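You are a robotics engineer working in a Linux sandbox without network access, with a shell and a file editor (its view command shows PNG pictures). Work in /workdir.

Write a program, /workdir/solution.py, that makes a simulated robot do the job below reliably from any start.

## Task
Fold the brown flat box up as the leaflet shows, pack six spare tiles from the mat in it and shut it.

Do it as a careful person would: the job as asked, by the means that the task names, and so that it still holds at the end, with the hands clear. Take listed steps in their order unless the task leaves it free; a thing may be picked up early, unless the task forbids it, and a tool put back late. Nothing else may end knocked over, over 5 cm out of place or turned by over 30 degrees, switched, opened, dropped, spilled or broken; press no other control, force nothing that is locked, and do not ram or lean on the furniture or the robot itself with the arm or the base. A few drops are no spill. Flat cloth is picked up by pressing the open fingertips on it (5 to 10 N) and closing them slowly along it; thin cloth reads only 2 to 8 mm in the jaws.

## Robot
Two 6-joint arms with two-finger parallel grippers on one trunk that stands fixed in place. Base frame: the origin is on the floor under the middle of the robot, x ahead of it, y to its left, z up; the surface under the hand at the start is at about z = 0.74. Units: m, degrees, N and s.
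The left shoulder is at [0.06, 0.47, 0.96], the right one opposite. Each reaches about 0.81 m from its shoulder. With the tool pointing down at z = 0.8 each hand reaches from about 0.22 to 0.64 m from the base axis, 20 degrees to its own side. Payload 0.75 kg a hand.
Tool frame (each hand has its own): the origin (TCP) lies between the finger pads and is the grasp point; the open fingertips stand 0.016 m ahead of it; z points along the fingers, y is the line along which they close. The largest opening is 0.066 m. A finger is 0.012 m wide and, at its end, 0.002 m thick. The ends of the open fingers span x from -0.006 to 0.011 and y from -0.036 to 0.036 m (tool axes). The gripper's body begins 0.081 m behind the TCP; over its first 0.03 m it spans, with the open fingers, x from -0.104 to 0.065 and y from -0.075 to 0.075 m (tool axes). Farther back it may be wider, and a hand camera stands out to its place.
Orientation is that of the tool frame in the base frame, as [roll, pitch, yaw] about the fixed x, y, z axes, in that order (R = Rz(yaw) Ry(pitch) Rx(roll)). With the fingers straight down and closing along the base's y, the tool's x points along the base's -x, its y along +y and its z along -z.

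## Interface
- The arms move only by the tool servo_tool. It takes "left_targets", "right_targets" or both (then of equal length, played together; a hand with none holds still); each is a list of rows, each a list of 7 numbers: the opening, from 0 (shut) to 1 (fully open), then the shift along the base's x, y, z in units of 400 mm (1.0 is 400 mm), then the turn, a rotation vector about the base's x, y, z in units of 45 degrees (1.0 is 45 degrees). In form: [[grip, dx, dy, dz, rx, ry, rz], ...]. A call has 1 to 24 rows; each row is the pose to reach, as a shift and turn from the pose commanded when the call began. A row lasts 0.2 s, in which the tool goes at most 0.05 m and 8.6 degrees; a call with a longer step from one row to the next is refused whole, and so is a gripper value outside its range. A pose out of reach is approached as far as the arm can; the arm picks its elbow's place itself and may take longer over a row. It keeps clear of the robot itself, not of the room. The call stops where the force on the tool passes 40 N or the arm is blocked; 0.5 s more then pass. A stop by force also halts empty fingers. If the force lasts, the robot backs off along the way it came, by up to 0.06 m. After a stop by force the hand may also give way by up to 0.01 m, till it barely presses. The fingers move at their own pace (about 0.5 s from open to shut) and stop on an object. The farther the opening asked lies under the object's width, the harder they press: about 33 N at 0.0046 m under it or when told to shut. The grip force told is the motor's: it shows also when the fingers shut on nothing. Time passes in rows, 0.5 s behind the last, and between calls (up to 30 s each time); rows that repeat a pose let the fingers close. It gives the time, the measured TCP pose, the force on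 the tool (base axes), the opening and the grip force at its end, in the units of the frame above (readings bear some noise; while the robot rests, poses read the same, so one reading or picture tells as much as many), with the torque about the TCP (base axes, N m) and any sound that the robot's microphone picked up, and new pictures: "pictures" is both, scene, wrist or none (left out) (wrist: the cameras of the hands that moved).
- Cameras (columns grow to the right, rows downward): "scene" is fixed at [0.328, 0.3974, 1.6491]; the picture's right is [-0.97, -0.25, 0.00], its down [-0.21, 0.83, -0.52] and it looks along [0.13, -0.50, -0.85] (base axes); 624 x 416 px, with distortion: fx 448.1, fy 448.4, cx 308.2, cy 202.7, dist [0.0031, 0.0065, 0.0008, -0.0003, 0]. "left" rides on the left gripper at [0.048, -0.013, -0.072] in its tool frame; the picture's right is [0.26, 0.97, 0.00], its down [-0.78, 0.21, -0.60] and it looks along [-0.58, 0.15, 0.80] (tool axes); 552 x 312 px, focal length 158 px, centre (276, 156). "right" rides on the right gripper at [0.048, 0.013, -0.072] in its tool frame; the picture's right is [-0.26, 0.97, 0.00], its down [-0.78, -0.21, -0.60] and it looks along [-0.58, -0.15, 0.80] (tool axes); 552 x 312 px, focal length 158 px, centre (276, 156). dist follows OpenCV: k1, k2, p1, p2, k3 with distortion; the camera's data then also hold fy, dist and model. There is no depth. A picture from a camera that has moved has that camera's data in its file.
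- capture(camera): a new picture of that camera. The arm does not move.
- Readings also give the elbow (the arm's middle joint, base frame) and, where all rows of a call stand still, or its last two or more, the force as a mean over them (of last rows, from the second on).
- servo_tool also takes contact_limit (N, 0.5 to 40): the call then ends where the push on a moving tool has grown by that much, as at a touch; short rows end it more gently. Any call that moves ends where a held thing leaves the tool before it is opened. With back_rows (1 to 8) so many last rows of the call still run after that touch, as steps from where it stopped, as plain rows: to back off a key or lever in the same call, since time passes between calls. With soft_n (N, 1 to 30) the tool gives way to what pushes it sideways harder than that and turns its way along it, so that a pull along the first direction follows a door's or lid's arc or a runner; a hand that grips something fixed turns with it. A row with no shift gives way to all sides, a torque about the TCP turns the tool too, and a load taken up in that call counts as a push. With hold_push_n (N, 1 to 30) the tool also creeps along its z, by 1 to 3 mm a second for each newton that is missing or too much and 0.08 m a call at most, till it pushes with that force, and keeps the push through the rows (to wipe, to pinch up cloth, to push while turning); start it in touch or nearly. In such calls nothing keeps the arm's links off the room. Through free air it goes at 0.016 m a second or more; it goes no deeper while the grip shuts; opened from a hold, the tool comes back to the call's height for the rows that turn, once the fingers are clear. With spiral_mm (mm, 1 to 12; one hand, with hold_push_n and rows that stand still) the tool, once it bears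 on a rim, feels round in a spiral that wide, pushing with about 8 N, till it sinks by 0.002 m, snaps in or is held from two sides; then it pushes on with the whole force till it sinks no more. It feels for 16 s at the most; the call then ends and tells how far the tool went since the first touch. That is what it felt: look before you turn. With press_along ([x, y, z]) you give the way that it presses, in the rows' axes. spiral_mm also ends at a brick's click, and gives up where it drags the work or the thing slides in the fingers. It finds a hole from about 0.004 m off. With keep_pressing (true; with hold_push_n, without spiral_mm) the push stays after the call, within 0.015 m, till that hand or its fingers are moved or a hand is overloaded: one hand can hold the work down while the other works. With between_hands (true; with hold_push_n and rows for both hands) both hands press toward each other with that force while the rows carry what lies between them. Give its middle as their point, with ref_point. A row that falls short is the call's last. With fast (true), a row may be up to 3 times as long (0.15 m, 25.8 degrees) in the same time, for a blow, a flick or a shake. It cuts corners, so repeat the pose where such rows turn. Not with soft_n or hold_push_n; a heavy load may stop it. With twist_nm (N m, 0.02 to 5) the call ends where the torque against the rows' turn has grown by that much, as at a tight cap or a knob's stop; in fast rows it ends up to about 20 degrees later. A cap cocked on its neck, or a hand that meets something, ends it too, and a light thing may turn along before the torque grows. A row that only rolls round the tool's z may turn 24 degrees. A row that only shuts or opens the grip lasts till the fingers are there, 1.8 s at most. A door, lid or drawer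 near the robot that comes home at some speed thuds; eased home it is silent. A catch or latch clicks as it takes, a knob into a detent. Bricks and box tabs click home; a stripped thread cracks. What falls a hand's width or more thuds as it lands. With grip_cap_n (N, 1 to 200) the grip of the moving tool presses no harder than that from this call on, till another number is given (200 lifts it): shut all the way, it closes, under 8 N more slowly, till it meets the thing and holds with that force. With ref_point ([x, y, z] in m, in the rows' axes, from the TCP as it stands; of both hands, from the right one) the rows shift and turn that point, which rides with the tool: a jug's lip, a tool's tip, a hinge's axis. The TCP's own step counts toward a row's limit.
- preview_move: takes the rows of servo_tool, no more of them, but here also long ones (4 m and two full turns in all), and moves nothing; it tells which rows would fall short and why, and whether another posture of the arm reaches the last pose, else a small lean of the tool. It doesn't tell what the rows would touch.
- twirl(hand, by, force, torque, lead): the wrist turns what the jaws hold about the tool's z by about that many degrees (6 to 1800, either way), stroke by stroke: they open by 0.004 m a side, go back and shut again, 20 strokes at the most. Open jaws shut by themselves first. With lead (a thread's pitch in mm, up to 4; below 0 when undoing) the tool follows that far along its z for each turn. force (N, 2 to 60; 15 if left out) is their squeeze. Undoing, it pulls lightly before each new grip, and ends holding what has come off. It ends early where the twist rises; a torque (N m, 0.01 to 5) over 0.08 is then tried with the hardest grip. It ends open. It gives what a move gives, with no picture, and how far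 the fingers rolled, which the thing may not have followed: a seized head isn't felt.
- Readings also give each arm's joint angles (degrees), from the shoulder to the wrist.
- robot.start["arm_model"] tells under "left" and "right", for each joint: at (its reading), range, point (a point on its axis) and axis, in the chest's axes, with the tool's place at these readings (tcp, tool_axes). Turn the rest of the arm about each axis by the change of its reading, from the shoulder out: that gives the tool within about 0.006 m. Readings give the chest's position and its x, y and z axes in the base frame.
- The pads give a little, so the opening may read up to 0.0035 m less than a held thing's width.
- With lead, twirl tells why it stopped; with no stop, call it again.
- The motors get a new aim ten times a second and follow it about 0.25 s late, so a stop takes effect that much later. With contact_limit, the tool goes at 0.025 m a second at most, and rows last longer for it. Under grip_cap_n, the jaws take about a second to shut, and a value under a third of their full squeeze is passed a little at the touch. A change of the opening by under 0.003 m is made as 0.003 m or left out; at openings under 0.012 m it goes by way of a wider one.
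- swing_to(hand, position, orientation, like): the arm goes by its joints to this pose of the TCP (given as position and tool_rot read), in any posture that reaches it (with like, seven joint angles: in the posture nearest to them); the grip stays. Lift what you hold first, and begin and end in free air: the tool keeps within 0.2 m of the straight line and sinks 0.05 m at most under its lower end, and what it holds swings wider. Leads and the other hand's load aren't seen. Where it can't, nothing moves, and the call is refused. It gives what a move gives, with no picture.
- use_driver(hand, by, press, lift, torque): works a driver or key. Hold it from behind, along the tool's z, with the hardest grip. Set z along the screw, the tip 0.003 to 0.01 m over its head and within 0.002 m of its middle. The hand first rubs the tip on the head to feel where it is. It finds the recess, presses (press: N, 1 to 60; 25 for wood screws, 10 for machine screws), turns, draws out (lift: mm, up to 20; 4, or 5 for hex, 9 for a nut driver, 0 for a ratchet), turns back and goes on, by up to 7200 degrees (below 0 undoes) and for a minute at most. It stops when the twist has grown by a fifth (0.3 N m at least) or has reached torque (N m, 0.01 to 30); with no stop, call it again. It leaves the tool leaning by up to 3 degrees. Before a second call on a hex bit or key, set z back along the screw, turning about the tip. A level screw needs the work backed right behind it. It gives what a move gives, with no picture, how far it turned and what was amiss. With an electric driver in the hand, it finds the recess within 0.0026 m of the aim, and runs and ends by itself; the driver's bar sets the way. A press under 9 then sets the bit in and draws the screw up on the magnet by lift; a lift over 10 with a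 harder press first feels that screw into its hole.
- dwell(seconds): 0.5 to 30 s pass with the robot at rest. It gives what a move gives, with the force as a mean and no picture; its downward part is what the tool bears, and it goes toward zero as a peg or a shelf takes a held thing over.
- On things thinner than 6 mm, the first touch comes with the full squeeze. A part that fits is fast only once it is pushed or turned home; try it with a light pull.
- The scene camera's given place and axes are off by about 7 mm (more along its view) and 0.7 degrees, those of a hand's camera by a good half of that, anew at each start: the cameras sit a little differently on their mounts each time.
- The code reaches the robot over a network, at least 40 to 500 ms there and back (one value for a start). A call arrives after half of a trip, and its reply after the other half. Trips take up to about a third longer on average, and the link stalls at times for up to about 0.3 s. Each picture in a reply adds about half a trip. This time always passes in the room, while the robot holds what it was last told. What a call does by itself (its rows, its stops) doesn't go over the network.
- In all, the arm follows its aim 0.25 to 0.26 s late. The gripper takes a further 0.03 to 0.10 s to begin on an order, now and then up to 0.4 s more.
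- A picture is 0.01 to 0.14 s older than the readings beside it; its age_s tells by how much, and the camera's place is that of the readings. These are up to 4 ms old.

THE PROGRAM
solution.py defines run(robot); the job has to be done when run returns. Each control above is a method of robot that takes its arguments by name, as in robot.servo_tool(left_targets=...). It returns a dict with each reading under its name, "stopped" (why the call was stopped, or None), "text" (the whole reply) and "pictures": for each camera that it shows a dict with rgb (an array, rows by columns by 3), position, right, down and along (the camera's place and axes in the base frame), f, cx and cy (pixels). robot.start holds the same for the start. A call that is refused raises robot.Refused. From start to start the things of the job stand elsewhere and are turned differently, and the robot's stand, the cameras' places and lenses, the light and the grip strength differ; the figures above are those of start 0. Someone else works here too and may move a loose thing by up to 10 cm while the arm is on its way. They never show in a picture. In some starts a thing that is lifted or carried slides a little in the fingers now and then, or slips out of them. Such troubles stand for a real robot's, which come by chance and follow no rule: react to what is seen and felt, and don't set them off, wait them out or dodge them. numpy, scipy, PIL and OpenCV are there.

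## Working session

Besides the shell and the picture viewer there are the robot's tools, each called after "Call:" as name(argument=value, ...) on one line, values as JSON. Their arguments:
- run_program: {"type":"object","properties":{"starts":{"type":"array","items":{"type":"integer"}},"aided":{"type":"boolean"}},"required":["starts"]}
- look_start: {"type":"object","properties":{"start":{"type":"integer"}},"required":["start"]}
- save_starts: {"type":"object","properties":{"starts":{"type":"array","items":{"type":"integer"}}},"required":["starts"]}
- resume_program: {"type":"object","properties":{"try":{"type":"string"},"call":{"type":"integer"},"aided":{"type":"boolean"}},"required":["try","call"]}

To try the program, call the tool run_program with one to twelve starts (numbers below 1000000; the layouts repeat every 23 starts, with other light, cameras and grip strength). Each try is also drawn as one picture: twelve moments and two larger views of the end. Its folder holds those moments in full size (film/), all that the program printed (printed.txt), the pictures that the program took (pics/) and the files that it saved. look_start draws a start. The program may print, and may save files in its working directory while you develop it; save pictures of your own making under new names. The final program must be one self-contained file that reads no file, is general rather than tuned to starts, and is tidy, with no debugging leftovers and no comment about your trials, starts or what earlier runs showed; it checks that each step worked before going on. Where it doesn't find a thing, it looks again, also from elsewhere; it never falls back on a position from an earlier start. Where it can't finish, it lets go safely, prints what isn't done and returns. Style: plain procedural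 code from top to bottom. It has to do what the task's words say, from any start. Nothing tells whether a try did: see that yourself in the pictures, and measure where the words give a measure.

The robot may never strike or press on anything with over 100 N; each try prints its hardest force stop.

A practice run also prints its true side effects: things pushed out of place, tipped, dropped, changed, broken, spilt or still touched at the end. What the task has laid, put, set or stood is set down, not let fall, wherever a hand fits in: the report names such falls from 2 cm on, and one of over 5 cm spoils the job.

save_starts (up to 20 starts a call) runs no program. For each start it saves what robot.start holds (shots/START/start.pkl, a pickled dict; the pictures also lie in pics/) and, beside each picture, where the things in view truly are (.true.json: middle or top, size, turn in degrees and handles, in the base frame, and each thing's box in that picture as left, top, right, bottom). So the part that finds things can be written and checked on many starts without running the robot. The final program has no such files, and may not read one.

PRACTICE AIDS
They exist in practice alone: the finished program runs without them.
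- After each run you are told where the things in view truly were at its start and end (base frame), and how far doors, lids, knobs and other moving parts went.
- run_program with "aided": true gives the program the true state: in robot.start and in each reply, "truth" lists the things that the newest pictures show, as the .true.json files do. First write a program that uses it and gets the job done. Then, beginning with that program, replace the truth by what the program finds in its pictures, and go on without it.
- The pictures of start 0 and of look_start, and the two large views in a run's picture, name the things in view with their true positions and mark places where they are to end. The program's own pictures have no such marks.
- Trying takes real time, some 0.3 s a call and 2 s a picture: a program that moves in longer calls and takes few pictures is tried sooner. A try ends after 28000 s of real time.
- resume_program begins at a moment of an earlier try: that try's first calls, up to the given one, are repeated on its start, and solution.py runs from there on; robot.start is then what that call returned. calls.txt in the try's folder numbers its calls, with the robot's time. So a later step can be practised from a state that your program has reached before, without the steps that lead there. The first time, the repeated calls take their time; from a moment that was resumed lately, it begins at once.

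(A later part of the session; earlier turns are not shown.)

```bash
cd /workdir && cat src/c_job.py | head -330
```

```text
# ---------------------------------------------------------------- poses and looks
CAMERA_SIDE = (1, -1)
HOOK = ('rim', 'inner')
WORK = (412, -210, 207)
FRONT_WORK = (388, -205, 210)
ROLL_WORK = (384, -202, 203)


def tool_pose(point, z, y, at=TIP):
    z = unit(z)
    y = unit(np.asarray(y, float) - z * (z @ y))
    R = np.c_[np.cross(y, z), y, z]
    return frame(np.asarray(point, float) - R @ at, R)


def hinge_frame(rig, name):
    """Origin on the middle of the hinge, x along the flap as it lies flat, z up from the panel that carries it."""
    parent, at, axis, _ = PANELS[name]
    out = np.array([-axis[1], axis[0], 0.0])
    return box_pose(rig) @ panel_frames(fold_angles(rig))[parent] @ frame([*at, 0], np.c_[out, np.cross([0, 0, 1], out), [0, 0, 1]])


def across(x, z, axis, flip, gap=0, y=0, skew=0):
    """A hand that closes across a hinge, in the hinge's frame: inner fingertip at x, y, z; at axis 90 upright, over 90 leaning inward."""
    a = np.radians(axis)
    closing = flip * np.array([-np.sin(a), 0, np.cos(a)])
    return tool_pose([x, y, z], turn(closing * flip * skew) @ [-np.cos(a), 0, -np.sin(a)], closing, TIP + [0, flip * gap / 2, 0])


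def fingertip(rig, hand, side=0):
    return apply(true_pose(rig, hand), TIP + [0, side * rig.arms[hand].gap / 2, 0])


def angle_of(rig, name):
    return rig.state[SLOT[name]]


def set_after(angle):
    """Where a crease comes to rest after it has been bent this far."""
    return 0.585 * max(0, angle - 11.6)


def inspect(rig, hand, shift=3, twist=1.5, guesses=({},), least=0.5, **folds):
    """Looks at the box, which may have moved by about this much, with a hand's camera."""
    for name, spread in folds.items():
        doubt(rig, name, spread)
    for scale in (1, 3):
        doubt(rig, 'box', [scale * shift, scale * shift, 0, 0, 0, scale * twist])
        trials = best_of(rig, guesses, {hand: look(rig, hand)}, least)
        if trials:
            return trials
    raise Unfinished('the box was lost from sight')


def shared(hinges, angle):
    return {name: angle / len(hinges) for name in hinges}


def bend_of(rig, hinges):
    return sum(angle_of(rig, name) for name in hinges)


def vantage(rig, hand, hinges, angles, tried):
    """A pose near the hand's present one from which its camera tells best at which of these angles a flap stands."""
    arm, now = rig.arms[hand], aimed_pose(rig, hand)
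    picture, clear = arm.view
    shapes = [[panel_frames({**fold_angles(rig), **shared(hinges, angle + more)}) for more in (0, 6)] for angle in angles]
    places = [(frames, *piece_places(frames), piece_places(further)[0]) for frames, further in shapes]

    def worth(T):
        view, values = np.linalg.inv(T @ rig.mounts[hand]) @ box_pose(rig), []
        eye, pixels = np.linalg.inv(view)[:3, 3], lambda points: np.clip(project(picture, apply(view, points)), -99, 999)
        for frames, middle, way, up, further in places:
            at = pixels(middle)
            seen = sample(clear, at) * ~hidden(middle, eye, frames)
            along, shift = pixels(middle + way) - at, pixels(further) - at
            apart = np.abs(along[:, 0] * shift[:, 1] - along[:, 1] * shift[:, 0]) / (np.linalg.norm(along, axis=1) + 1e-9)
            slant = ((eye - middle) * up).sum(1) / np.linalg.norm(eye - middle, axis=1)
            values.append((seen * np.minimum(apart, 2.5) * np.where(slant < -0.15, 1.5, np.where(slant < 0.15, 0.6, 1))).sum() + 0.1 * min(seen.sum(), 90))
        return min(values) + np.mean(values)

    steps, low = range(-105, 106, 35), TABLE + 68 - apply(now, TIP)[2]
    for T in sorted((moved(now, [x, y, low + z]) for x in steps for y in steps for z in (0, 40)), key=worth, reverse=True):
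        q, miss = inverse(arm, T, arm.aim)
        if miss < 1 and all(np.linalg.norm(T[:3, 3] - U[:3, 3]) > 60 for U in tried) and crowding(rig, hand, [q], FULL_GAP) < 30 and strain(arm, [T], q) < 0.6:
            return T
    return now


def measure(rig, hand, hinges, angles, shapes=({},), **folds):
    """Finds near which of these angles a flap stands, looking from other places till one angle stands out."""
    guesses = [{**shape, **{name: (part, 5) for name, part in shared(hinges, angle).items()}} for angle in angles for shape in shapes]
    grid, votes, tried = np.arange(-3.0, max(angles) + 20), 0, []
    for _ in range(3):
        tried.append(vantage(rig, hand, hinges, angles, tried))
        travel(rig, hand, tried[-1], FULL_GAP)
        trials = inspect(rig, hand, 4, 2.5, guesses, **folds)
        merits = np.array([merit - ((grid - sum(state[SLOT[name]] for name in hinges)) / 4) ** 2 for merit, state, _ in trials])
        votes = votes + np.maximum(merits.max(0), max(merit for merit, *_ in trials) - 8)
        best = votes.argmax()
        _, rig.state, rig.cov = trials[merits[:, best].argmax()]
        if votes[best] - votes[np.abs(grid - grid[best]) > 12].max() > 4:
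            break
    if abs(bend_of(rig, hinges) - grid[best]) > 6:
        for name, part in shared(hinges, grid[best]).items():
            believe(rig, name, part, 4)
    note(rig, hand, 'measured %s %.0f (%d looks)' % (hinges[0], bend_of(rig, hinges), len(tried)))  #dev
    return bend_of(rig, hinges)


def park(rig, hand):
    travel(rig, hand, frame([370, 260, 1000] if hand == 'left' else [300, -400, 950], DOWN), FULL_GAP)


def find_box(rig, reach, twist):
    """Searches this far around where the box was, and this far turned: with the scene camera, then from above with a hand's."""
    middle, yaws = rig.state[SLOT['box'][:2]].copy(), rig.state[SLOT['box'][5]] + np.arange(-twist, twist, 3.0)
    scene = look(rig, 'scene')
    spots = likely_spots(rig, 'scene', scene, middle, reach, yaws) + [rig.state[SLOT['box']][[0, 1, 5]]]
    for x, y in (spots[0][:2], (420, -100), (420, -280), (340, -180)):
        travel(rig, 'right', frame([np.clip(x, 320, 450), np.clip(y, -330, -90), 960], DOWN), FULL_GAP)
        above = look(rig, 'right')
        guesses = [{'box': ([x, y, TABLE, 0, 0, yaw], [14, 14, 0.3, 0.03, 0.03, 2.5]), **shape}
                   for x, y, yaw in spots + likely_spots(rig, 'right', above, middle, reach, yaws) for shape in rig.shapes]
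        if best_of(rig, guesses, {'right': above, 'scene': scene}):
            return inspect(rig, 'right')
    raise Unfinished('the box is not in sight')


def place(rig, hand, T, gap=None):
    go(rig, hand, T, gap)
    settle(rig, hand, T)


def insist(rig, goals, extra, within=2.5, rounds=6):
    """Against a light load: commands the hands beyond their goals, each (pose, opening), till the fingertips are there."""
    for _ in range(rounds):
        glide(rig, {hand: [(moved(T, extra[hand]), gap)] for hand, (T, gap) in goals.items()}, pace=(5, 4))
        misses = {hand: apply(T, TIP) - fingertip(rig, hand) for hand, (T, _) in goals.items()}
        print('   miss', {k: v@box_pose(rig)[:3,:3] for k,v in misses.items()}, {k: v@box_pose(rig)[:3,:3] for k,v in extra.items()})  #dev
        if max(np.linalg.norm(miss) for miss in misses.values()) < within:
            return
        for hand, miss in misses.items():
            extra[hand] = np.clip(extra[hand] + miss, -22, 22)


def lead(rig, hand, keys, extra=(0, 0, 0)):
    """Takes the fingertips through keys against a light load. Returns how far the command lies beyond them."""
    extra = {hand: np.array(extra, float)}
    for key in keys:
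        insist(rig, {hand: key}, extra, 3.2, 3)
        look2(rig, ['right']); note(rig, hand, 'lean')  #dev
    return extra[hand]


def easiest(rig, hand, options, path):
    return min(options, key=lambda option: max(0.3, strain(rig.arms[hand], path(option))))


# ---------------------------------------------------------------- sliding the box
def carry_along(rig, before, after):
    """The box has gone along with a hand."""
    B = after @ np.linalg.inv(before) @ box_pose(rig)
    slot = SLOT['box']
    rig.state[slot[:2]] = B[:2, 3]
    rig.state[slot[5]] += rotvec(after[:3, :3] @ before[:3, :3].T)[2]


def flat_pose(spot):
    return frame([spot[0], spot[1], TABLE], turn([0, 0, spot[2]]))


def way_to(rig, goal):
    now = rig.state[SLOT['box']][[0, 1, 5]]
    way = np.array(goal, float) - now
    way[2] = (way[2] + 180) % 360 - 180
    return now, way


def drag_box(rig, goal):
    """Presses two fingertips on the base and drags the blank, unturned, till its middle is at goal."""
    for _ in range(4):
        now, way = way_to(rig, [*goal, 0])
        if np.linalg.norm(way[:2]) < 45:
            return
        grip = easiest(rig, 'right', [tool_pose([0, 0, THICK], [0, 0, -1], turn([0, 0, a]) @ [1, 0, 0]) for a in range(0, 360, 90)],
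                       lambda G: [box_pose(rig) @ G, moved(box_pose(rig) @ G, [*way[:2], 0])])
        travel(rig, 'right', moved(box_pose(rig) @ grip, [0, 0, 70]), 66)
        inspect(rig, 'right')
        start, push = box_pose(rig) @ grip, {'right': ([0, 0, -10], TIP)}
        place(rig, 'right', moved(start, [0, 0, 6]))
        go(rig, 'right', start, push=push, rest=1)
        before, end = true_pose(rig, 'right'), moved(start, [*way_to(rig, [*goal, 0])[1][:2], 0])
        go(rig, 'right', end, pace=(10, 4), push=push)
        carry_along(rig, before, true_pose(rig, 'right'))
        go(rig, 'right', moved(end, [0, 0, 70]))
        inspect(rig, 'right', 3 + 0.05 * np.linalg.norm(way[:2]), 3)
        note(rig, 'right', 'dragged')  #dev
    raise Unfinished('the blank would not slide to its place')


def turning_spot(rig):
    """Where the blank can be turned to its working pose without its lid sweeping into things."""
    _, y, yaw = rig.state[SLOT['box']][[0, 1, 5]]
    return (340, np.clip(y, -270, -200)) if yaw % 360 > 240 else WORK[:2]


def move_box(rig, goal, side='sideR'):
    """Pinches a raised side and slides the box to goal: x, y and yaw."""
    for _ in range(3):
        now, way = way_to(rig, goal)
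        if np.linalg.norm(way[:2]) < 10 and abs(way[2]) < 4:
            return
        via = [(*turning_spot(rig), yaw) for yaw in (now[2], 235)] if now[2] % 360 > 240 else []
        spots = [now + way_to(rig, spot)[1] for spot in (*via, goal)]
        grip = easiest(rig, 'right', [tool_pose([*PANELS[side][1], 25 if rig.packed else 15], [0, 0, -1], [flip, 0, 0]) for flip in CAMERA_SIDE],
                       lambda G: [flat_pose(spot) @ G for spot in (now, *spots)])
        travel(rig, 'right', moved(box_pose(rig) @ grip, [0, 0, 55]), 62)
        inspect(rig, 'right')
        place(rig, 'right', box_pose(rig) @ grip)
        glide(rig, {'right': [(box_pose(rig) @ grip, gap) for gap in (45, 30, 15, 0)]}, rest=2, grip_cap_n=20)
        before, spots = true_pose(rig, 'right'), [way_to(rig, goal)[0]] + spots
        path = [a + (b - a) * part for a, b in zip(spots, spots[1:]) for part in np.linspace(0, 1, 2 + int(abs(b[2] - a[2]) / 15))[1:]]
        glide(rig, {'right': [(flat_pose(spot) @ grip, 0) for spot in path]}, pace=(10, 4))
        carry_along(rig, before, true_pose(rig, 'right'))
        end = flat_pose(path[-1]) @ grip
        glide(rig, {'right': [(end, 20), (end, 40), (end, 62), (end, 62), (moved(end, [0, 0, 55]), 62)]})
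        inspect(rig, 'right', 5, 4, **{side: 1 if bend_of(rig, HOOK) < 165 else 0})
        note(rig, 'right', 'moved')  #dev
    raise Unfinished('the box would not slide to its place')


# ---------------------------------------------------------------- holding the box
def hold_down(rig, hand, spot, lean):
    """Presses the shut fingertips on the flat card at spot, the hand leaning toward the lid by so many degrees."""
    along = turn([-lean, 0, 0]) @ [0, 0, -1]
    grip = easiest(rig, hand, [tool_pose([*spot, THICK], along, closing) for closing in ([1, 0, 0], [-1, 0, 0], [0, 1, 0], [0, -1, 0])],
                   lambda G: [box_pose(rig) @ G])
    travel(rig, hand, moved(box_pose(rig) @ grip, [0, 0, 65]), FULL_GAP)
    inspect(rig, hand)
    go(rig, hand, aimed_pose(rig, hand), 0, rest=2, grip_cap_n=20)
    place(rig, hand, moved(box_pose(rig) @ grip, [0, 0, 6]))
    go(rig, hand, box_pose(rig) @ grip, push={hand: ([0, 0, -10], TIP)}, rest=1)


def let_go(rig, hand, gap=None, rise=70):
    if gap is not None:
        go(rig, hand, aimed_pose(rig, hand), gap, rest=3)
    go(rig, hand, moved(aimed_pose(rig, hand), [0, 0, rise]))


# ---------------------------------------------------------------- creases
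STEEP = 134


def lever(rig, tool, keys, pace=(5, 3), **options):
    """With the right hand's inner fingertip pressing inside the hinge, goes through keys of (axis, expected gap, opening asked)."""
    arm, (flip, skew) = rig.arms['right'], tool.stance
    poses = [(tool.hinge @ across(-tool.inset, 1.5, axis, flip, gap, skew=skew * max(0, axis - 95) / 37), asked) for axis, gap, asked in keys]
    glide(rig, {'right': poses}, pace=pace, rest=1, push={'right': (tool.hinge[:3, :3] @ tool.push, TIP + [0, flip * arm.gap / 2, 0])}, **options)
    felt = arm.force @ tool.hinge[:3, :3]
    tool.push = tool.push + 0.6 * (felt - np.clip(felt, [-8, -8, tool.press - 3], [13, 8, tool.press + 3]))


def jaw_gap(inset, length, axis, angle):
    """The opening at which the jaws hold a flap at this angle."""
    a, b = np.radians(axis), np.radians(angle)
    return np.where(b < a, inset * np.sin(a) + length * np.sin(np.minimum(a - b, np.pi / 2)) + 2, inset * np.sin(b) / np.cos(b - a))


def take_edge(rig, tool, axis, span):
    tool.push, tool.press, wide = np.array([0, 0, -10.0]), 18, min(FULL_GAP, span + 12)
    lever(rig, tool, [(axis, wide, wide)], grip_cap_n=9)
    lever(rig, tool, [(axis, span, span - 3), (axis, span, span - 9)])
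    note(rig, 'right', 'shut')  #dev


def leave_edge(rig, tool, axis):
    tool.push = np.array([0, 0, -1.0])
    lever(rig, tool, [(axis, rig.arms['right'].gap, rig.arms['right'].grip), (axis - 4, FULL_GAP, FULL_GAP)], (6, 4))
    go(rig, 'right', tool.hinge @ across(-tool.inset, 7, 92, tool.stance[0], FULL_GAP))


def level_axis(span):
    """The lean at which one fingertip is on the card and the other just touches the table."""
    return 89.6 - np.degrees(THICK / span)


def break_crease(rig, tool, axis, clamp):
    """Keeps the edge clamped and tips it up, a little at a time, past the point where the crease gives. Returns the lean reached."""
    arm, tool.press = rig.arms['right'], 26
    tool.push += [0, 0, -6]
    lever(rig, tool, [(axis + 1, arm.gap, arm.gap - 3)])
    asked = arm.gap - clamp / 2.4 - 1.5
    for axis in axis + 1 + 4 * np.arange(1, 6):
        lever(rig, tool, [(axis - 4, arm.gap, asked), (axis, arm.gap, asked)], grip_cap_n=clamp)
        note(rig, 'right', 'tipped')  #dev
    return axis


def fold_over(rig, tool, axis, least):
    """Leans the hand and shuts the jaws step by step on the edge, down to this opening. Returns the lean reached."""
    arm, tool.press = rig.arms['right'], 24
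    for _ in range(12):
        axis, gap = min(STEEP, axis + 9), arm.gap
        asked = max(least, gap - 11) if axis == STEEP else min(gap - 6, max(least, gap - 11))
        lever(rig, tool, [(axis, max(0, gap - 3), asked)], grip_cap_n=9)
        note(rig, 'right', 'lean')  #dev
        if arm.gap < 2 or (axis == STEEP and gap - arm.gap < 2):
            break
    return axis


def lever_path(hinge, stance):
    return [hinge @ across(-20, 0, axis, stance[0], 40, skew=stance[1] * (axis - 95) / 37) for axis in (90, STEEP)]


def lever_stance(rig, name):
    return easiest(rig, 'right', [(flip, skew) for skew in (0, 20, -20) for flip in CAMERA_SIDE], lambda s: lever_path(hinge_frame(rig, name), s))


def crease_flap(rig, hinges, length, wanted, slack, clamp=14):
    """With one fingertip inside a hinge and the other at the flap's edge, levers the flap up, stroke by stroke,
    till the jaws can shut on it and fold it so far over that it comes to rest at the wanted angle."""
    name, stance = hinges[0], lever_stance(rig, hinges[0])
    reach = wanted / 0.585 + 11.6 * len(hinges)
    last_inset = max(24, (length * np.sin(np.radians(reach - STEEP)) + 3) / np.sin(np.radians(STEEP)))
    pose = lambda inset, z, axis=90: hinge_frame(rig, name) @ across(-inset, z, axis, stance[0], FULL_GAP)
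```

```bash
cd /workdir && cat src/c_job.py | tail -n +331; cat src/d_tiles.py
```

```text
    angles = range(0, wanted + 26, 11)
    travel(rig, 'right', pose(12, 70), FULL_GAP)
    inspect(rig, 'right')
    angle = bend_of(rig, hinges) and measure(rig, 'right', hinges, angles)
    for _ in range(8):
        if angle > wanted - slack:
            return
        inset = min(last_inset, FULL_GAP - 5 - length * np.cos(np.radians(angle)))
        axis = level_axis(inset + length) if angle < 8 else 89
        go(rig, 'right', pose(inset, 55, axis), FULL_GAP)
        place(rig, 'right', pose(inset, 20, axis))
        inspect(rig, 'right', 1, 0.5)
        place(rig, 'right', pose(inset, 7, axis))
        tool = SimpleNamespace(hinge=hinge_frame(rig, name), stance=stance, inset=inset)
        believe(rig, name, max(angle_of(rig, name), 10), UNKNOWN)
        try:
            take_edge(rig, tool, axis, inset + length * np.cos(np.radians(angle)))
            if angle < 14:
                axis = break_crease(rig, tool, axis, clamp)
            leave_edge(rig, tool, fold_over(rig, tool, axis, float(jaw_gap(inset, length, STEEP, reach)) - 3 if reach < STEEP else 0))
        except Unfinished:
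            print('   STOPPED', rig.robot.n)  #dev
            go(rig, 'right', moved(true_pose(rig, 'right'), [0, 0, 8]), min(FULL_GAP, rig.arms['right'].gap + 12), rest=2)
            go(rig, 'right', pose(inset, 12), FULL_GAP, pace=(6, 4))
        go(rig, 'right', pose(inset, 55))
        angle = measure(rig, 'right', hinges, angles)
        if angle < 8:
            clamp += 2
        if inset == last_inset and angle > 60:
            last_inset += 0.9 * (wanted - angle)
    raise Unfinished('the %s would not take a crease' % name)


def at_ear(name, roll, z, flip):
    sx, sy = (1 if name[-1] == 'R' else -1), (1 if name[0] == 'b' else -1)
    return frame([sx * 101.5, sy * 70.7, z], turn([0, 0, sx * sy * roll])) @ tool_pose([0, sy * 39, 0], [0, 0, -1], [flip, 0, 0])


def crease_ear(rig, name):
    """Pinches an ear from above near its end and rolls it in so far that it comes to rest square to its side."""
    pose, top = lambda roll, z, flip: box_pose(rig) @ at_ear(name, roll, z, flip), 163
    look_again = lambda: measure(rig, 'right', [name], range(0, 90, 14), **{PANELS[name][0]: 2})
    if unsure(rig, name):
        travel(rig, 'right', pose(45, 75, 1), FULL_GAP)
        look_again()
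    for _ in range(3):
        if angle_of(rig, name) > 78:
            return
        flip = easiest(rig, 'right', CAMERA_SIDE, lambda f: [pose(roll, 25, f) for roll in np.linspace(0, top, 5)])
        start = max(0, angle_of(rig, name))
        travel(rig, 'right', pose(start, 70, flip), 50)
        inspect(rig, 'right')
        place(rig, 'right', pose(start, 25, flip))
        believe(rig, name, 84, UNKNOWN)
        glide(rig, {'right': [(pose(start, 25, flip), gap) for gap in (30, 15, 0)]}, rest=2, grip_cap_n=25)
        note(rig, 'right', 'pinched')  #dev
        glide(rig, {'right': [(pose(roll, 25, flip), 0) for roll in np.linspace(start, top, 12)[1:]]}, pace=(10, 7), rest=1)
        note(rig, 'right', 'rolled')  #dev
        glide(rig, {'right': [(pose(roll, 25, flip), gap) for roll, gap in ((145, 0), (125, 0), (105, 0), (88, 0), (88, 25), (88, 50))]}, pace=(10, 7), rest=1)
        go(rig, 'right', pose(88, 75, flip))
        look_again()
    raise Unfinished('an ear would not take a crease')


def crease_ears(rig, side, x):
    """The left hand holds the blank down while the right creases the two ears of a side."""
    park(rig, 'right')
    hold_down(rig, 'left', (x, -148), -38)
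    for name in ('bear' + side, 'fear' + side):
        crease_ear(rig, name)
    let_go(rig, 'left')
    park(rig, 'left')


# ---------------------------------------------------------------- the front wall
def polar(radius, angle, centre=(0, 0)):
    return centre[0] + radius * np.cos(np.radians(angle)), centre[1] + radius * np.sin(np.radians(angle))


# Strokes of the left hand: keys of (x, z, axis, opening) for the lower fingertip in the hinge's frame.
REACH_UNDER = [(101, 7, 56, 66), (82, 8, 56, 66), (62, 13, 55, 66), (56, 18, 54, 50)]
LIFT = [(*polar(20, axis, polar(43, front)), axis, 0) for front, axis in ((0, 54), (16, 57), (32, 61), (48, 65), (62, 68))]
ROLL = [(104, 13, 56, 35), (74, 12, 55, 35), (54, 23, 54, 35), (37, 29, 54, 35), (23, 30, 54, 40), (13, 28, 54, 40), (8, 22, 54, 40), (6, 19, 54, 40)]
HOLDING_SPOT = (20, -10)
UNROLLED = dict(front=(45, UNKNOWN), rim=(58, 8), inner=(10, 8), fearL=(82, 2), fearR=(82, 2), sideL=(80, 3), sideR=(80, 3))
LAID_OVER = [dict(front=(front, 4), rim=(88, 3), inner=(98 - front, 3)) for front in (64, 74, 84)]
ROLLED = dict(front=(89, 1), rim=(80, 4), inner=(100, 4), fearL=(90, 0.01), fearR=(90, 0.01), sideL=(89, 0.01), sideR=(89, 0.01))


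def front_stroke(rig, keys, y):
    hinge = hinge_frame(rig, 'front')
    pose = lambda key, skew: hinge @ across(*key[:3], -1, -key[3], y=y, skew=skew)
    skew = easiest(rig, 'left', (0, 12, -12), lambda skew: [pose(key, skew) for key in (ROLL[0], ROLL[-1], LIFT[0], LIFT[-1])])
    return [(pose(key, skew), key[3]) for key in keys]


def pinching(rig, hand):
    return 1.2 < rig.arms[hand].gap < 6


def lift_front(rig):
    """While the right hand holds the base, the left pinches the raised inner wall and lifts the front wall by it."""
    stroke = lambda *keys: front_stroke(rig, keys, 0)
    hold_down(rig, 'right', HOLDING_SPOT, 31)
    travel(rig, 'left', *stroke((95, 55, 58, 66))[0])
    inspect(rig, 'left')
    place(rig, 'left', *stroke(REACH_UNDER[0])[0])
    extra = lead(rig, 'left', stroke(*REACH_UNDER[1:]))
    glide(rig, {'left': [(moved(T, extra), gap) for T, gap in stroke((*LIFT[0][:3], 25), LIFT[0])]}, rest=4, grip_cap_n=15)
    look2(rig, ['right']); note(rig, 'left', 'pinched')  #dev
    if rig.arms['left'].gap > 1.2:
        believe(rig, 'front', 30, UNKNOWN)
        lead(rig, 'left', stroke(*LIFT[1:]), extra)
        look2(rig, ['right']); note(rig, 'left', 'lifted')  #dev
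    lifted = pinching(rig, 'left')
    glide(rig, {'left': stroke(*[(*LIFT[2][:3], gap) for gap in (0, 20, 40, 40)], (85, 95, 61, 40))[0 if lifted else 2:]}, pace=(10, 4))
    park(rig, 'left')
    let_go(rig, 'right')
    look2(rig, ['right']); note(rig, 'left', 'let go')  #dev
    return lifted


def raise_front(rig):
    for count in range(4):
        move_box(rig, FRONT_WORK)
        if not unsure(rig, 'front'):
            crease_flap(rig, HOOK, 47.8, 38 + 8 * count, 16)
            move_box(rig, FRONT_WORK)
        if lift_front(rig):
            return
    raise Unfinished('the front wall would not rise')


def curl_hook(rig):
    """Pinches the inner wall and the rim down to their root, and curls them inward."""
    flip, skew = lever_stance(rig, 'front')
    pose = lambda front, axis, gap, out=0: (hinge_frame(rig, 'front') @ across(*polar(out, axis, polar(40, front)), axis, flip, skew=skew * max(0, axis - 95) / 37), gap)
    for axis in (75, 85, 70):
        travel(rig, 'right', *pose(23, axis, FULL_GAP, 72))
        inspect(rig, 'right')
        place(rig, 'right', *pose(23, axis, 56))
        glide(rig, {'right': [pose(23, axis, gap) for gap in (40, 25, 10, 0)]}, rest=4, grip_cap_n=28)
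        look2(rig, ['right']); note(rig, 'right', 'deep')  #dev
        held = rig.arms['right'].gap > 1.2
        if held:
            glide(rig, {'right': [pose(*key, 0) for key in np.linspace((23, axis), (27, STEEP), 5)[1:]]}, pace=(6, 4), push={'right': ([0, 0, -7], TIP)}, rest=2)
            look2(rig, ['right']); note(rig, 'right', 'curled')  #dev
            held, axis = pinching(rig, 'right'), 110
            glide(rig, {'right': [pose(35, 122, 0), pose(40, axis, 0)]}, pace=(10, 4))
        glide(rig, {'right': [pose(40, axis, gap, out) for gap, out in ((20, 0), (40, 0), (40, 62))]}, pace=(10, 4))
        look2(rig, ['right']); note(rig, 'right', 'released')  #dev
        if held:
            return believe(rig, 'rim', 58, 8)
    raise Unfinished('the rim would not take a crease')


def assume(rig, shape):
    for name, belief in shape.items():
        believe(rig, name, *belief)


def roll_hook(rig, short):
    """While the right hand holds the base, the left pushes the front wall up, lays the inner wall on the ears and keeps it there.
    A first stroke softens the crease, so that the second does not drag the ears inward."""
    stroke = lambda *keys: front_stroke(rig, [(max(x, ROLL[-1][0] + short), *rest) for x, *rest in keys], -50)
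    hold_down(rig, 'right', HOLDING_SPOT, 31)
    travel(rig, 'left', *stroke((115, 55, 58, 66))[0])
    inspect(rig, 'left')
    place(rig, 'left', *stroke(ROLL[0])[0])
    lead(rig, 'left', stroke(*ROLL[1:-1]))
    glide(rig, {'left': stroke(*ROLL[-2:1:-1])}, pace=(8, 4))
    extra = lead(rig, 'left', stroke(*ROLL[3:]))
    glide(rig, {'left': [(moved(T, extra), gap) for T, gap in stroke(*[(*ROLL[-1][:3], gap) for gap in (30, 20)])]}, rest=3, grip_cap_n=10)
    look2(rig, ['right', 'left']); note(rig, 'left', 'gripping')  #dev
    assume(rig, dict(LAID_OVER[-1], sideL=(91, 0.01), sideR=(91, 0.01), fearL=(100, UNKNOWN), fearR=(100, UNKNOWN)))
    let_go(rig, 'right')


def squeeze_wall(rig, shapes=({},)):
    """The right hand comes down astride the front wall and squeezes the inner wall to it. Returns whether that lies close."""
    arm = rig.arms['right']
    pose = lambda y, z, gap, lean=0: (box_pose(rig) @ tool_pose([55, y, z], turn([lean, 8, 0]) @ [0, 0, -1], [0, 1, 0], TIP - [0, gap / 2, 0]), gap)
    travel(rig, 'right', *pose(-95, 75, FULL_GAP))
    inspect(rig, 'right', 4, 2, shapes)
    outer, down = max(-46, apply(panel_frames(fold_angles(rig))['inner'], [0, -165, 0])[1]) - 60, {'right': ([0, 0, -2], TIP)}
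    place(rig, 'right', *pose(outer, 56, 55))
    for y, z, gap in ((outer, 35, 55), (outer / 2 - 42, 26, 47), (-84, 16, 37), (-83, 4, 35)):
        go(rig, 'right', *pose(y, z, gap), pace=(6, 4), push=down, grip_cap_n=200)
        look2(rig, ['right']); note(rig, 'right', 'down')  #dev
        astride = fingertip(rig, 'right')[2] < TABLE + z + 10
        if not astride or arm.force[2] > 20:
            break
    astride = astride and z < 10
    if astride:
        glide(rig, {'right': [pose(-78, 4, gap) for gap in (28, 22, 16, 8, 0)]}, push=down, rest=3)
    look2(rig, ['right']); note(rig, 'right', 'squeezed')  #dev
    go(rig, 'left', aimed_pose(rig, 'left'), 50, rest=2)
    go(rig, 'left', aimed_pose(rig, 'left') @ frame([0, 0, -70]))
    for _ in range(6):
        if astride and arm.gap > 9.5:
            glide(rig, {'right': [pose(-78, 4, 0, lean) for lean in (-8, -8, -8, 12, 12, 12, 0)]}, push=down, rest=2)
            look2(rig, ['right']); note(rig, 'right', 'rocked')  #dev
    close = astride and 5 < arm.gap <= 11
    let_go(rig, 'right', min(FULL_GAP, arm.gap + 24))
    park(rig, 'left')
    return close


def fold_front(rig):
    for short in (1, 4, 7, 2, 10):
        assume(rig, UNROLLED)
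        move_box(rig, ROLL_WORK)
        roll_hook(rig, short)
        rolled = squeeze_wall(rig, LAID_OVER)
        assume(rig, ROLLED if rolled else UNROLLED)
        doubt(rig, 'box', [8, 8, 0, 0, 0, 3])
        if rolled:
            return
    raise Unfinished('the inner wall would not roll over')


def seat_tabs(rig):
    """Presses on the rim till the inner wall's tabs click into their slots."""
    pose = lambda z, flip: box_pose(rig) @ tool_pose([0, -69.5, z], [0, 0, -1], [flip, 0, 0])
    flip = easiest(rig, 'right', CAMERA_SIDE, lambda f: [pose(50, f)])
    for force in (16, 20, 24):
        travel(rig, 'right', pose(85, flip), FULL_GAP)
        inspect(rig, 'right', 5, 3)
        note(rig, 'right', 'above rim')  #dev
        place(rig, 'right', pose(54, flip))
        go(rig, 'right', pose(46, flip), push={'right': ([0, 0, -force], TIP)}, rest=3)
        note(rig, 'right', 'pressed')  #dev
        go(rig, 'right', pose(85, flip))
        note(rig, 'right', 'let go')  #dev
        if rig.clicks >= 2:
            return assume(rig, dict(front=(89.5, 0.01), rim=(87, 0.01), inner=(93, 0.01)))
        squeeze_wall(rig)
    raise Unfinished('the tabs would not click into their slots')


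# ---------------------------------------------------------------- tiles
TILE = (45.0, 18.0)
MAT_TOP = 8.0
# Places in the box: x, y, and whether the fingers close along the box's x there.
SLOTS = [(54, 40, 1), (-54, 40, 1), (0, 42, 0), (58, -18, 0), (0, -18, 0), (-58, -18, 0)]
LOOKOUTS = [('left', 370, 260), ('left', 500, 190), ('left', 400, 40), ('right', 400, -120), ('right', 520, -260), ('right', 310, -280), ('left', 290, 180)]


def square_kernel(yaw, step):
    axis = np.arange(-int(40 / step), int(40 / step) + 1) * step
    X, Y = np.meshgrid(axis, axis, indexing='ij')
    c, s = np.cos(np.radians(yaw)), np.sin(np.radians(yaw))
    out = np.maximum(np.abs(c * X + s * Y), np.abs(c * Y - s * X)) - TILE[0] / 2
    inside, ring = np.clip(-out / 2, 0, 1) * (0.3 + np.exp(out / 5)), np.clip(out / 2, 0, 1) * np.clip((6 - out) / 2, 0, 1)
    return (inside / inside.sum() - 0.6 * ring / ring.sum()).astype(np.float32)


def find_tiles(rig, camera, picture, middle, reach, step=1.5):
    """The tiles in a square of the table, as (x, y, yaw, height of what they lie on)."""
    image, found = redness(picture), []
    xs, ys = (c + np.arange(-reach - 40, reach + 40, step) for c in middle[:2])
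    yaws = np.arange(0, 90, 5.0)
    for level in (MAT_TOP, THICK / 2):
        top, foot = (from_above(rig, camera, picture, image, xs, ys, level + z) for z in (TILE[1], 0))
        red = [np.where(v[..., 1] > 0.5, np.clip((v[..., 0] - 0.08) / 0.2, 0, 1), 0.4) for v in (top, foot)]
        solid = np.minimum(*red).astype(np.float32)
        green = cv2.blur((foot[..., 0] * foot[..., 1] < -0.13).astype(np.float32), (int(80 / step),) * 2)
        scores = np.array([cv2.filter2D(solid, -1, square_kernel(yaw, step)) for yaw in yaws])
        best = cv2.GaussianBlur(scores.max(0), (0, 0), 0.7)
        while best.max() > 0.5:
            i, j = np.unravel_index(best.argmax(), best.shape)
            best[np.hypot(*np.meshgrid(xs - xs[i], ys - ys[j], indexing='ij')) < 41] = 0
            yaw = np.degrees(np.angle(np.exp(20 * scores[:, i, j] + 4j * np.radians(yaws)).sum())) / 4
            if (green[i, j] > 0.12) == (level == MAT_TOP) and all(np.hypot(xs[i] - t[0], ys[j] - t[1]) > 30 for t in found):
                found.append(np.array([xs[i], ys[j], yaw, level]))
    return found


def tile_frame(tile, quarter=0):
    return frame([tile[0], tile[1], TABLE + tile[3]], turn([0, 0, tile[2] + 90 * quarter]))


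def slot_place(rig, slot):
    return np.array([*apply(box_pose(rig), [*slot[:2], 0])[:2], rig.state[SLOT['box'][5]], THICK])


def in_slot(rig, tile, slot):
    return np.hypot(*(tile - slot_place(rig, slot))[:2]) < 12


def nearest_tile(rig, hand, spot, reach):
    """Looks with the hand's camera for the loose tile nearest to a spot."""
    rig.tiles = [t for t in find_tiles(rig, hand, look(rig, hand), spot, reach, 1 if reach < 150 else 2) if t[0] < LEAFLET_X]
    loose = [t for t in rig.tiles if all(np.hypot(*(t - slot_place(rig, slot))[:2]) > 25 for slot in rig.packed)]
    return min(loose, key=lambda t: np.hypot(*(t[:2] - spot[:2])), default=None)


def search_tile(rig, near):
    for hand, x, y in LOOKOUTS:
        if (hand, x, y) != LOOKOUTS[0]:
            park(rig, HANDS[hand == 'left'])
        travel(rig, hand, frame([x, y, 1000], DOWN), FULL_GAP)
        tile = nearest_tile(rig, hand, near, 440)
        if tile is not None:
            return tile
    raise Unfinished('only %d tiles are in the box, and no other is in sight' % len(rig.packed))


def ferry_spot(rig):
    """A bare spot of the table in front of the box that both hands reach."""
    travel(rig, 'left', frame([370, 20, 1000], DOWN), FULL_GAP)
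    picture, xs, ys = look(rig, 'left'), np.arange(240, 480, 4.0), np.arange(-200, 100, 4.0)
    top = from_above(rig, 'left', picture, redness(picture), xs, ys, 0)
    room = 4 * cv2.distanceTransform((np.abs(top[..., 0] * top[..., 1]) < 0.15).astype(np.uint8), cv2.DIST_L2, 5)
    X, Y = np.meshgrid(xs, ys, indexing='ij')
    ahead = -74 - apply(np.linalg.inv(box_pose(rig)), np.dstack([X, Y, X]))[..., 1]
    best = np.argmax(np.minimum(np.minimum(room, ahead - 15), 55) - 0.1 * np.hypot(X - 360, Y + 40))
    return np.array([X.flat[best], Y.flat[best], rig.state[SLOT['box'][5]], 0])


def finger_room(rig, tile, quarter):
    """How far from other tiles and from the box's walls the fingers stay beside a tile, up to what is plenty."""
    tips = apply(tile_frame(tile, quarter), [(x, y, 0) for x in (-7, 7) for y in (-26, 26)])
    rooms = [np.abs(apply(np.linalg.inv(tile_frame(other)), tips)[:, :2]).max(1).min() - TILE[0] / 2
             for other in rig.tiles if np.hypot(*(other - tile)[:2]) > 30]
    walls = np.abs((np.abs(apply(np.linalg.inv(box_pose(rig)), tips)[:, :2]) - (101, 71)).max(1)).min() - 12
    return min(14, walls, *rooms)


def carry_tile(rig, hand, tile, goal, quarters):
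    """Takes a tile and sets it down at goal(), turned by one of these quarter turns. False if the tile was not found or was lost."""
    arm = rig.arms[hand]
    hold = lambda spot, quarter, pitch, z: moved(tile_frame(spot, quarter) @ tool_pose([0, 0, 6], turn([0, pitch, 0]) @ [0, 0, -1], [0, 1, 0]), [0, 0, z])
    path = lambda a, b, pitch: [hold(tile, a, pitch, 60), hold(goal(), b, pitch, 60)]
    for _ in range(4):
        rooms = [finger_room(rig, tile, a) for a in range(4)]
        for pitch in (0, 14, -14, 28, -28):
            a, b = easiest(rig, hand, [(a, b) for a in range(4) for b in quarters if rooms[a] > max(rooms) - 4], lambda ab: path(*ab, pitch))
            if strain(arm, path(a, b, pitch)) < 0.6:
                break
        travel(rig, hand, hold(tile, a, pitch, 60), FULL_GAP)
        seen = nearest_tile(rig, hand, tile, 130)
        if seen is None:
            return False
        seen[2] = tile[2] + (seen[2] - tile[2] + 45) % 90 - 45
        tile, off = seen, np.hypot(*(seen - tile)[:2])
        if off < 25 and finger_room(rig, tile, a) > finger_room(rig, tile, a + 1) - 6:
            break
    place(rig, hand, hold(tile, a, pitch, 25), np.clip(52 + finger_room(rig, tile, a), 54, FULL_GAP))
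    go(rig, hand, hold(tile, a, pitch, 0), pace=(8, 4))
    go(rig, hand, aimed_pose(rig, hand), 0, rest=4, grip_cap_n=25)
    note(rig, hand, 'gripped')  #dev
    height = 58 if hand == 'right' else 40
    held = abs(arm.gap - TILE[0]) < 5
    if held:
        rig.carrying = True
        glide(rig, {hand: [(hold(tile, a, pitch, height - tile[3]), 0), (hold(goal(), b, pitch, height - goal()[3]), 0)]}, pace=(15, 6))
        place(rig, hand, hold(goal(), b, pitch, 24))
        rig.carrying = False
        go(rig, hand, hold(goal(), b, pitch, -2), pace=(7, 4), rest=1)
        note(rig, hand, 'lowered')  #dev
    go(rig, hand, aimed_pose(rig, hand), TILE[0] + 7, rest=3)
    go(rig, hand, moved(aimed_pose(rig, hand), [0, 0, 70]), pace=(10, 4))
    return held


def count_tiles(rig):
    """Looks into the box from above and notes which of its places hold a tile."""
    x, y = box_pose(rig)[:2, 3]
    travel(rig, 'right', frame([x - 30, y - 10, 930], DOWN), FULL_GAP)
    inspect(rig, 'right')
    tiles = find_tiles(rig, 'right', look(rig, 'right'), (x, y), 110, 1)
    rig.packed = [slot for slot in SLOTS if any(in_slot(rig, tile, slot) for tile in tiles)]
    print('counted', len(rig.packed), [apply(np.linalg.inv(box_pose(rig)), [*t[:2], 0])[:2].round() for t in tiles])  #dev
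    return len(rig.packed)


def pack_tiles(rig):
    """The left hand brings each tile from the mat to where the right hand reaches it; the right hand lays it in the box."""
    move_box(rig, (390, -215, 214))
    park(rig, 'right')
    ferry = ferry_spot(rig)
    print('ferry', ferry)  #dev
    for _ in range(16):
        if len(rig.packed) == len(SLOTS) and count_tiles(rig) == len(SLOTS):
            return
        slot = next(slot for slot in SLOTS if slot not in rig.packed)
        tile = search_tile(rig, ferry)
        if np.hypot(*(tile[:2] - rig.arms['right'].points[1][:2])) > 570:
            if true_pose(rig, 'right')[1, 3] > -300:
                park(rig, 'right')
            if not carry_tile(rig, 'left', tile, lambda: ferry, (1, 3)):
                continue
            tile = ferry
        park(rig, 'left')
        if carry_tile(rig, 'right', tile, lambda: slot_place(rig, slot), (slot[2], slot[2] + 2)):
            inspect(rig, 'right')
            laid = nearest_tile(rig, 'right', slot_place(rig, slot), 40)
            tilenote(rig, laid, slot)  #dev
            if laid is not None and in_slot(rig, laid, slot):
                rig.packed.append(slot)
    raise Unfinished('only %d tiles are in the box' % len(rig.packed))
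```

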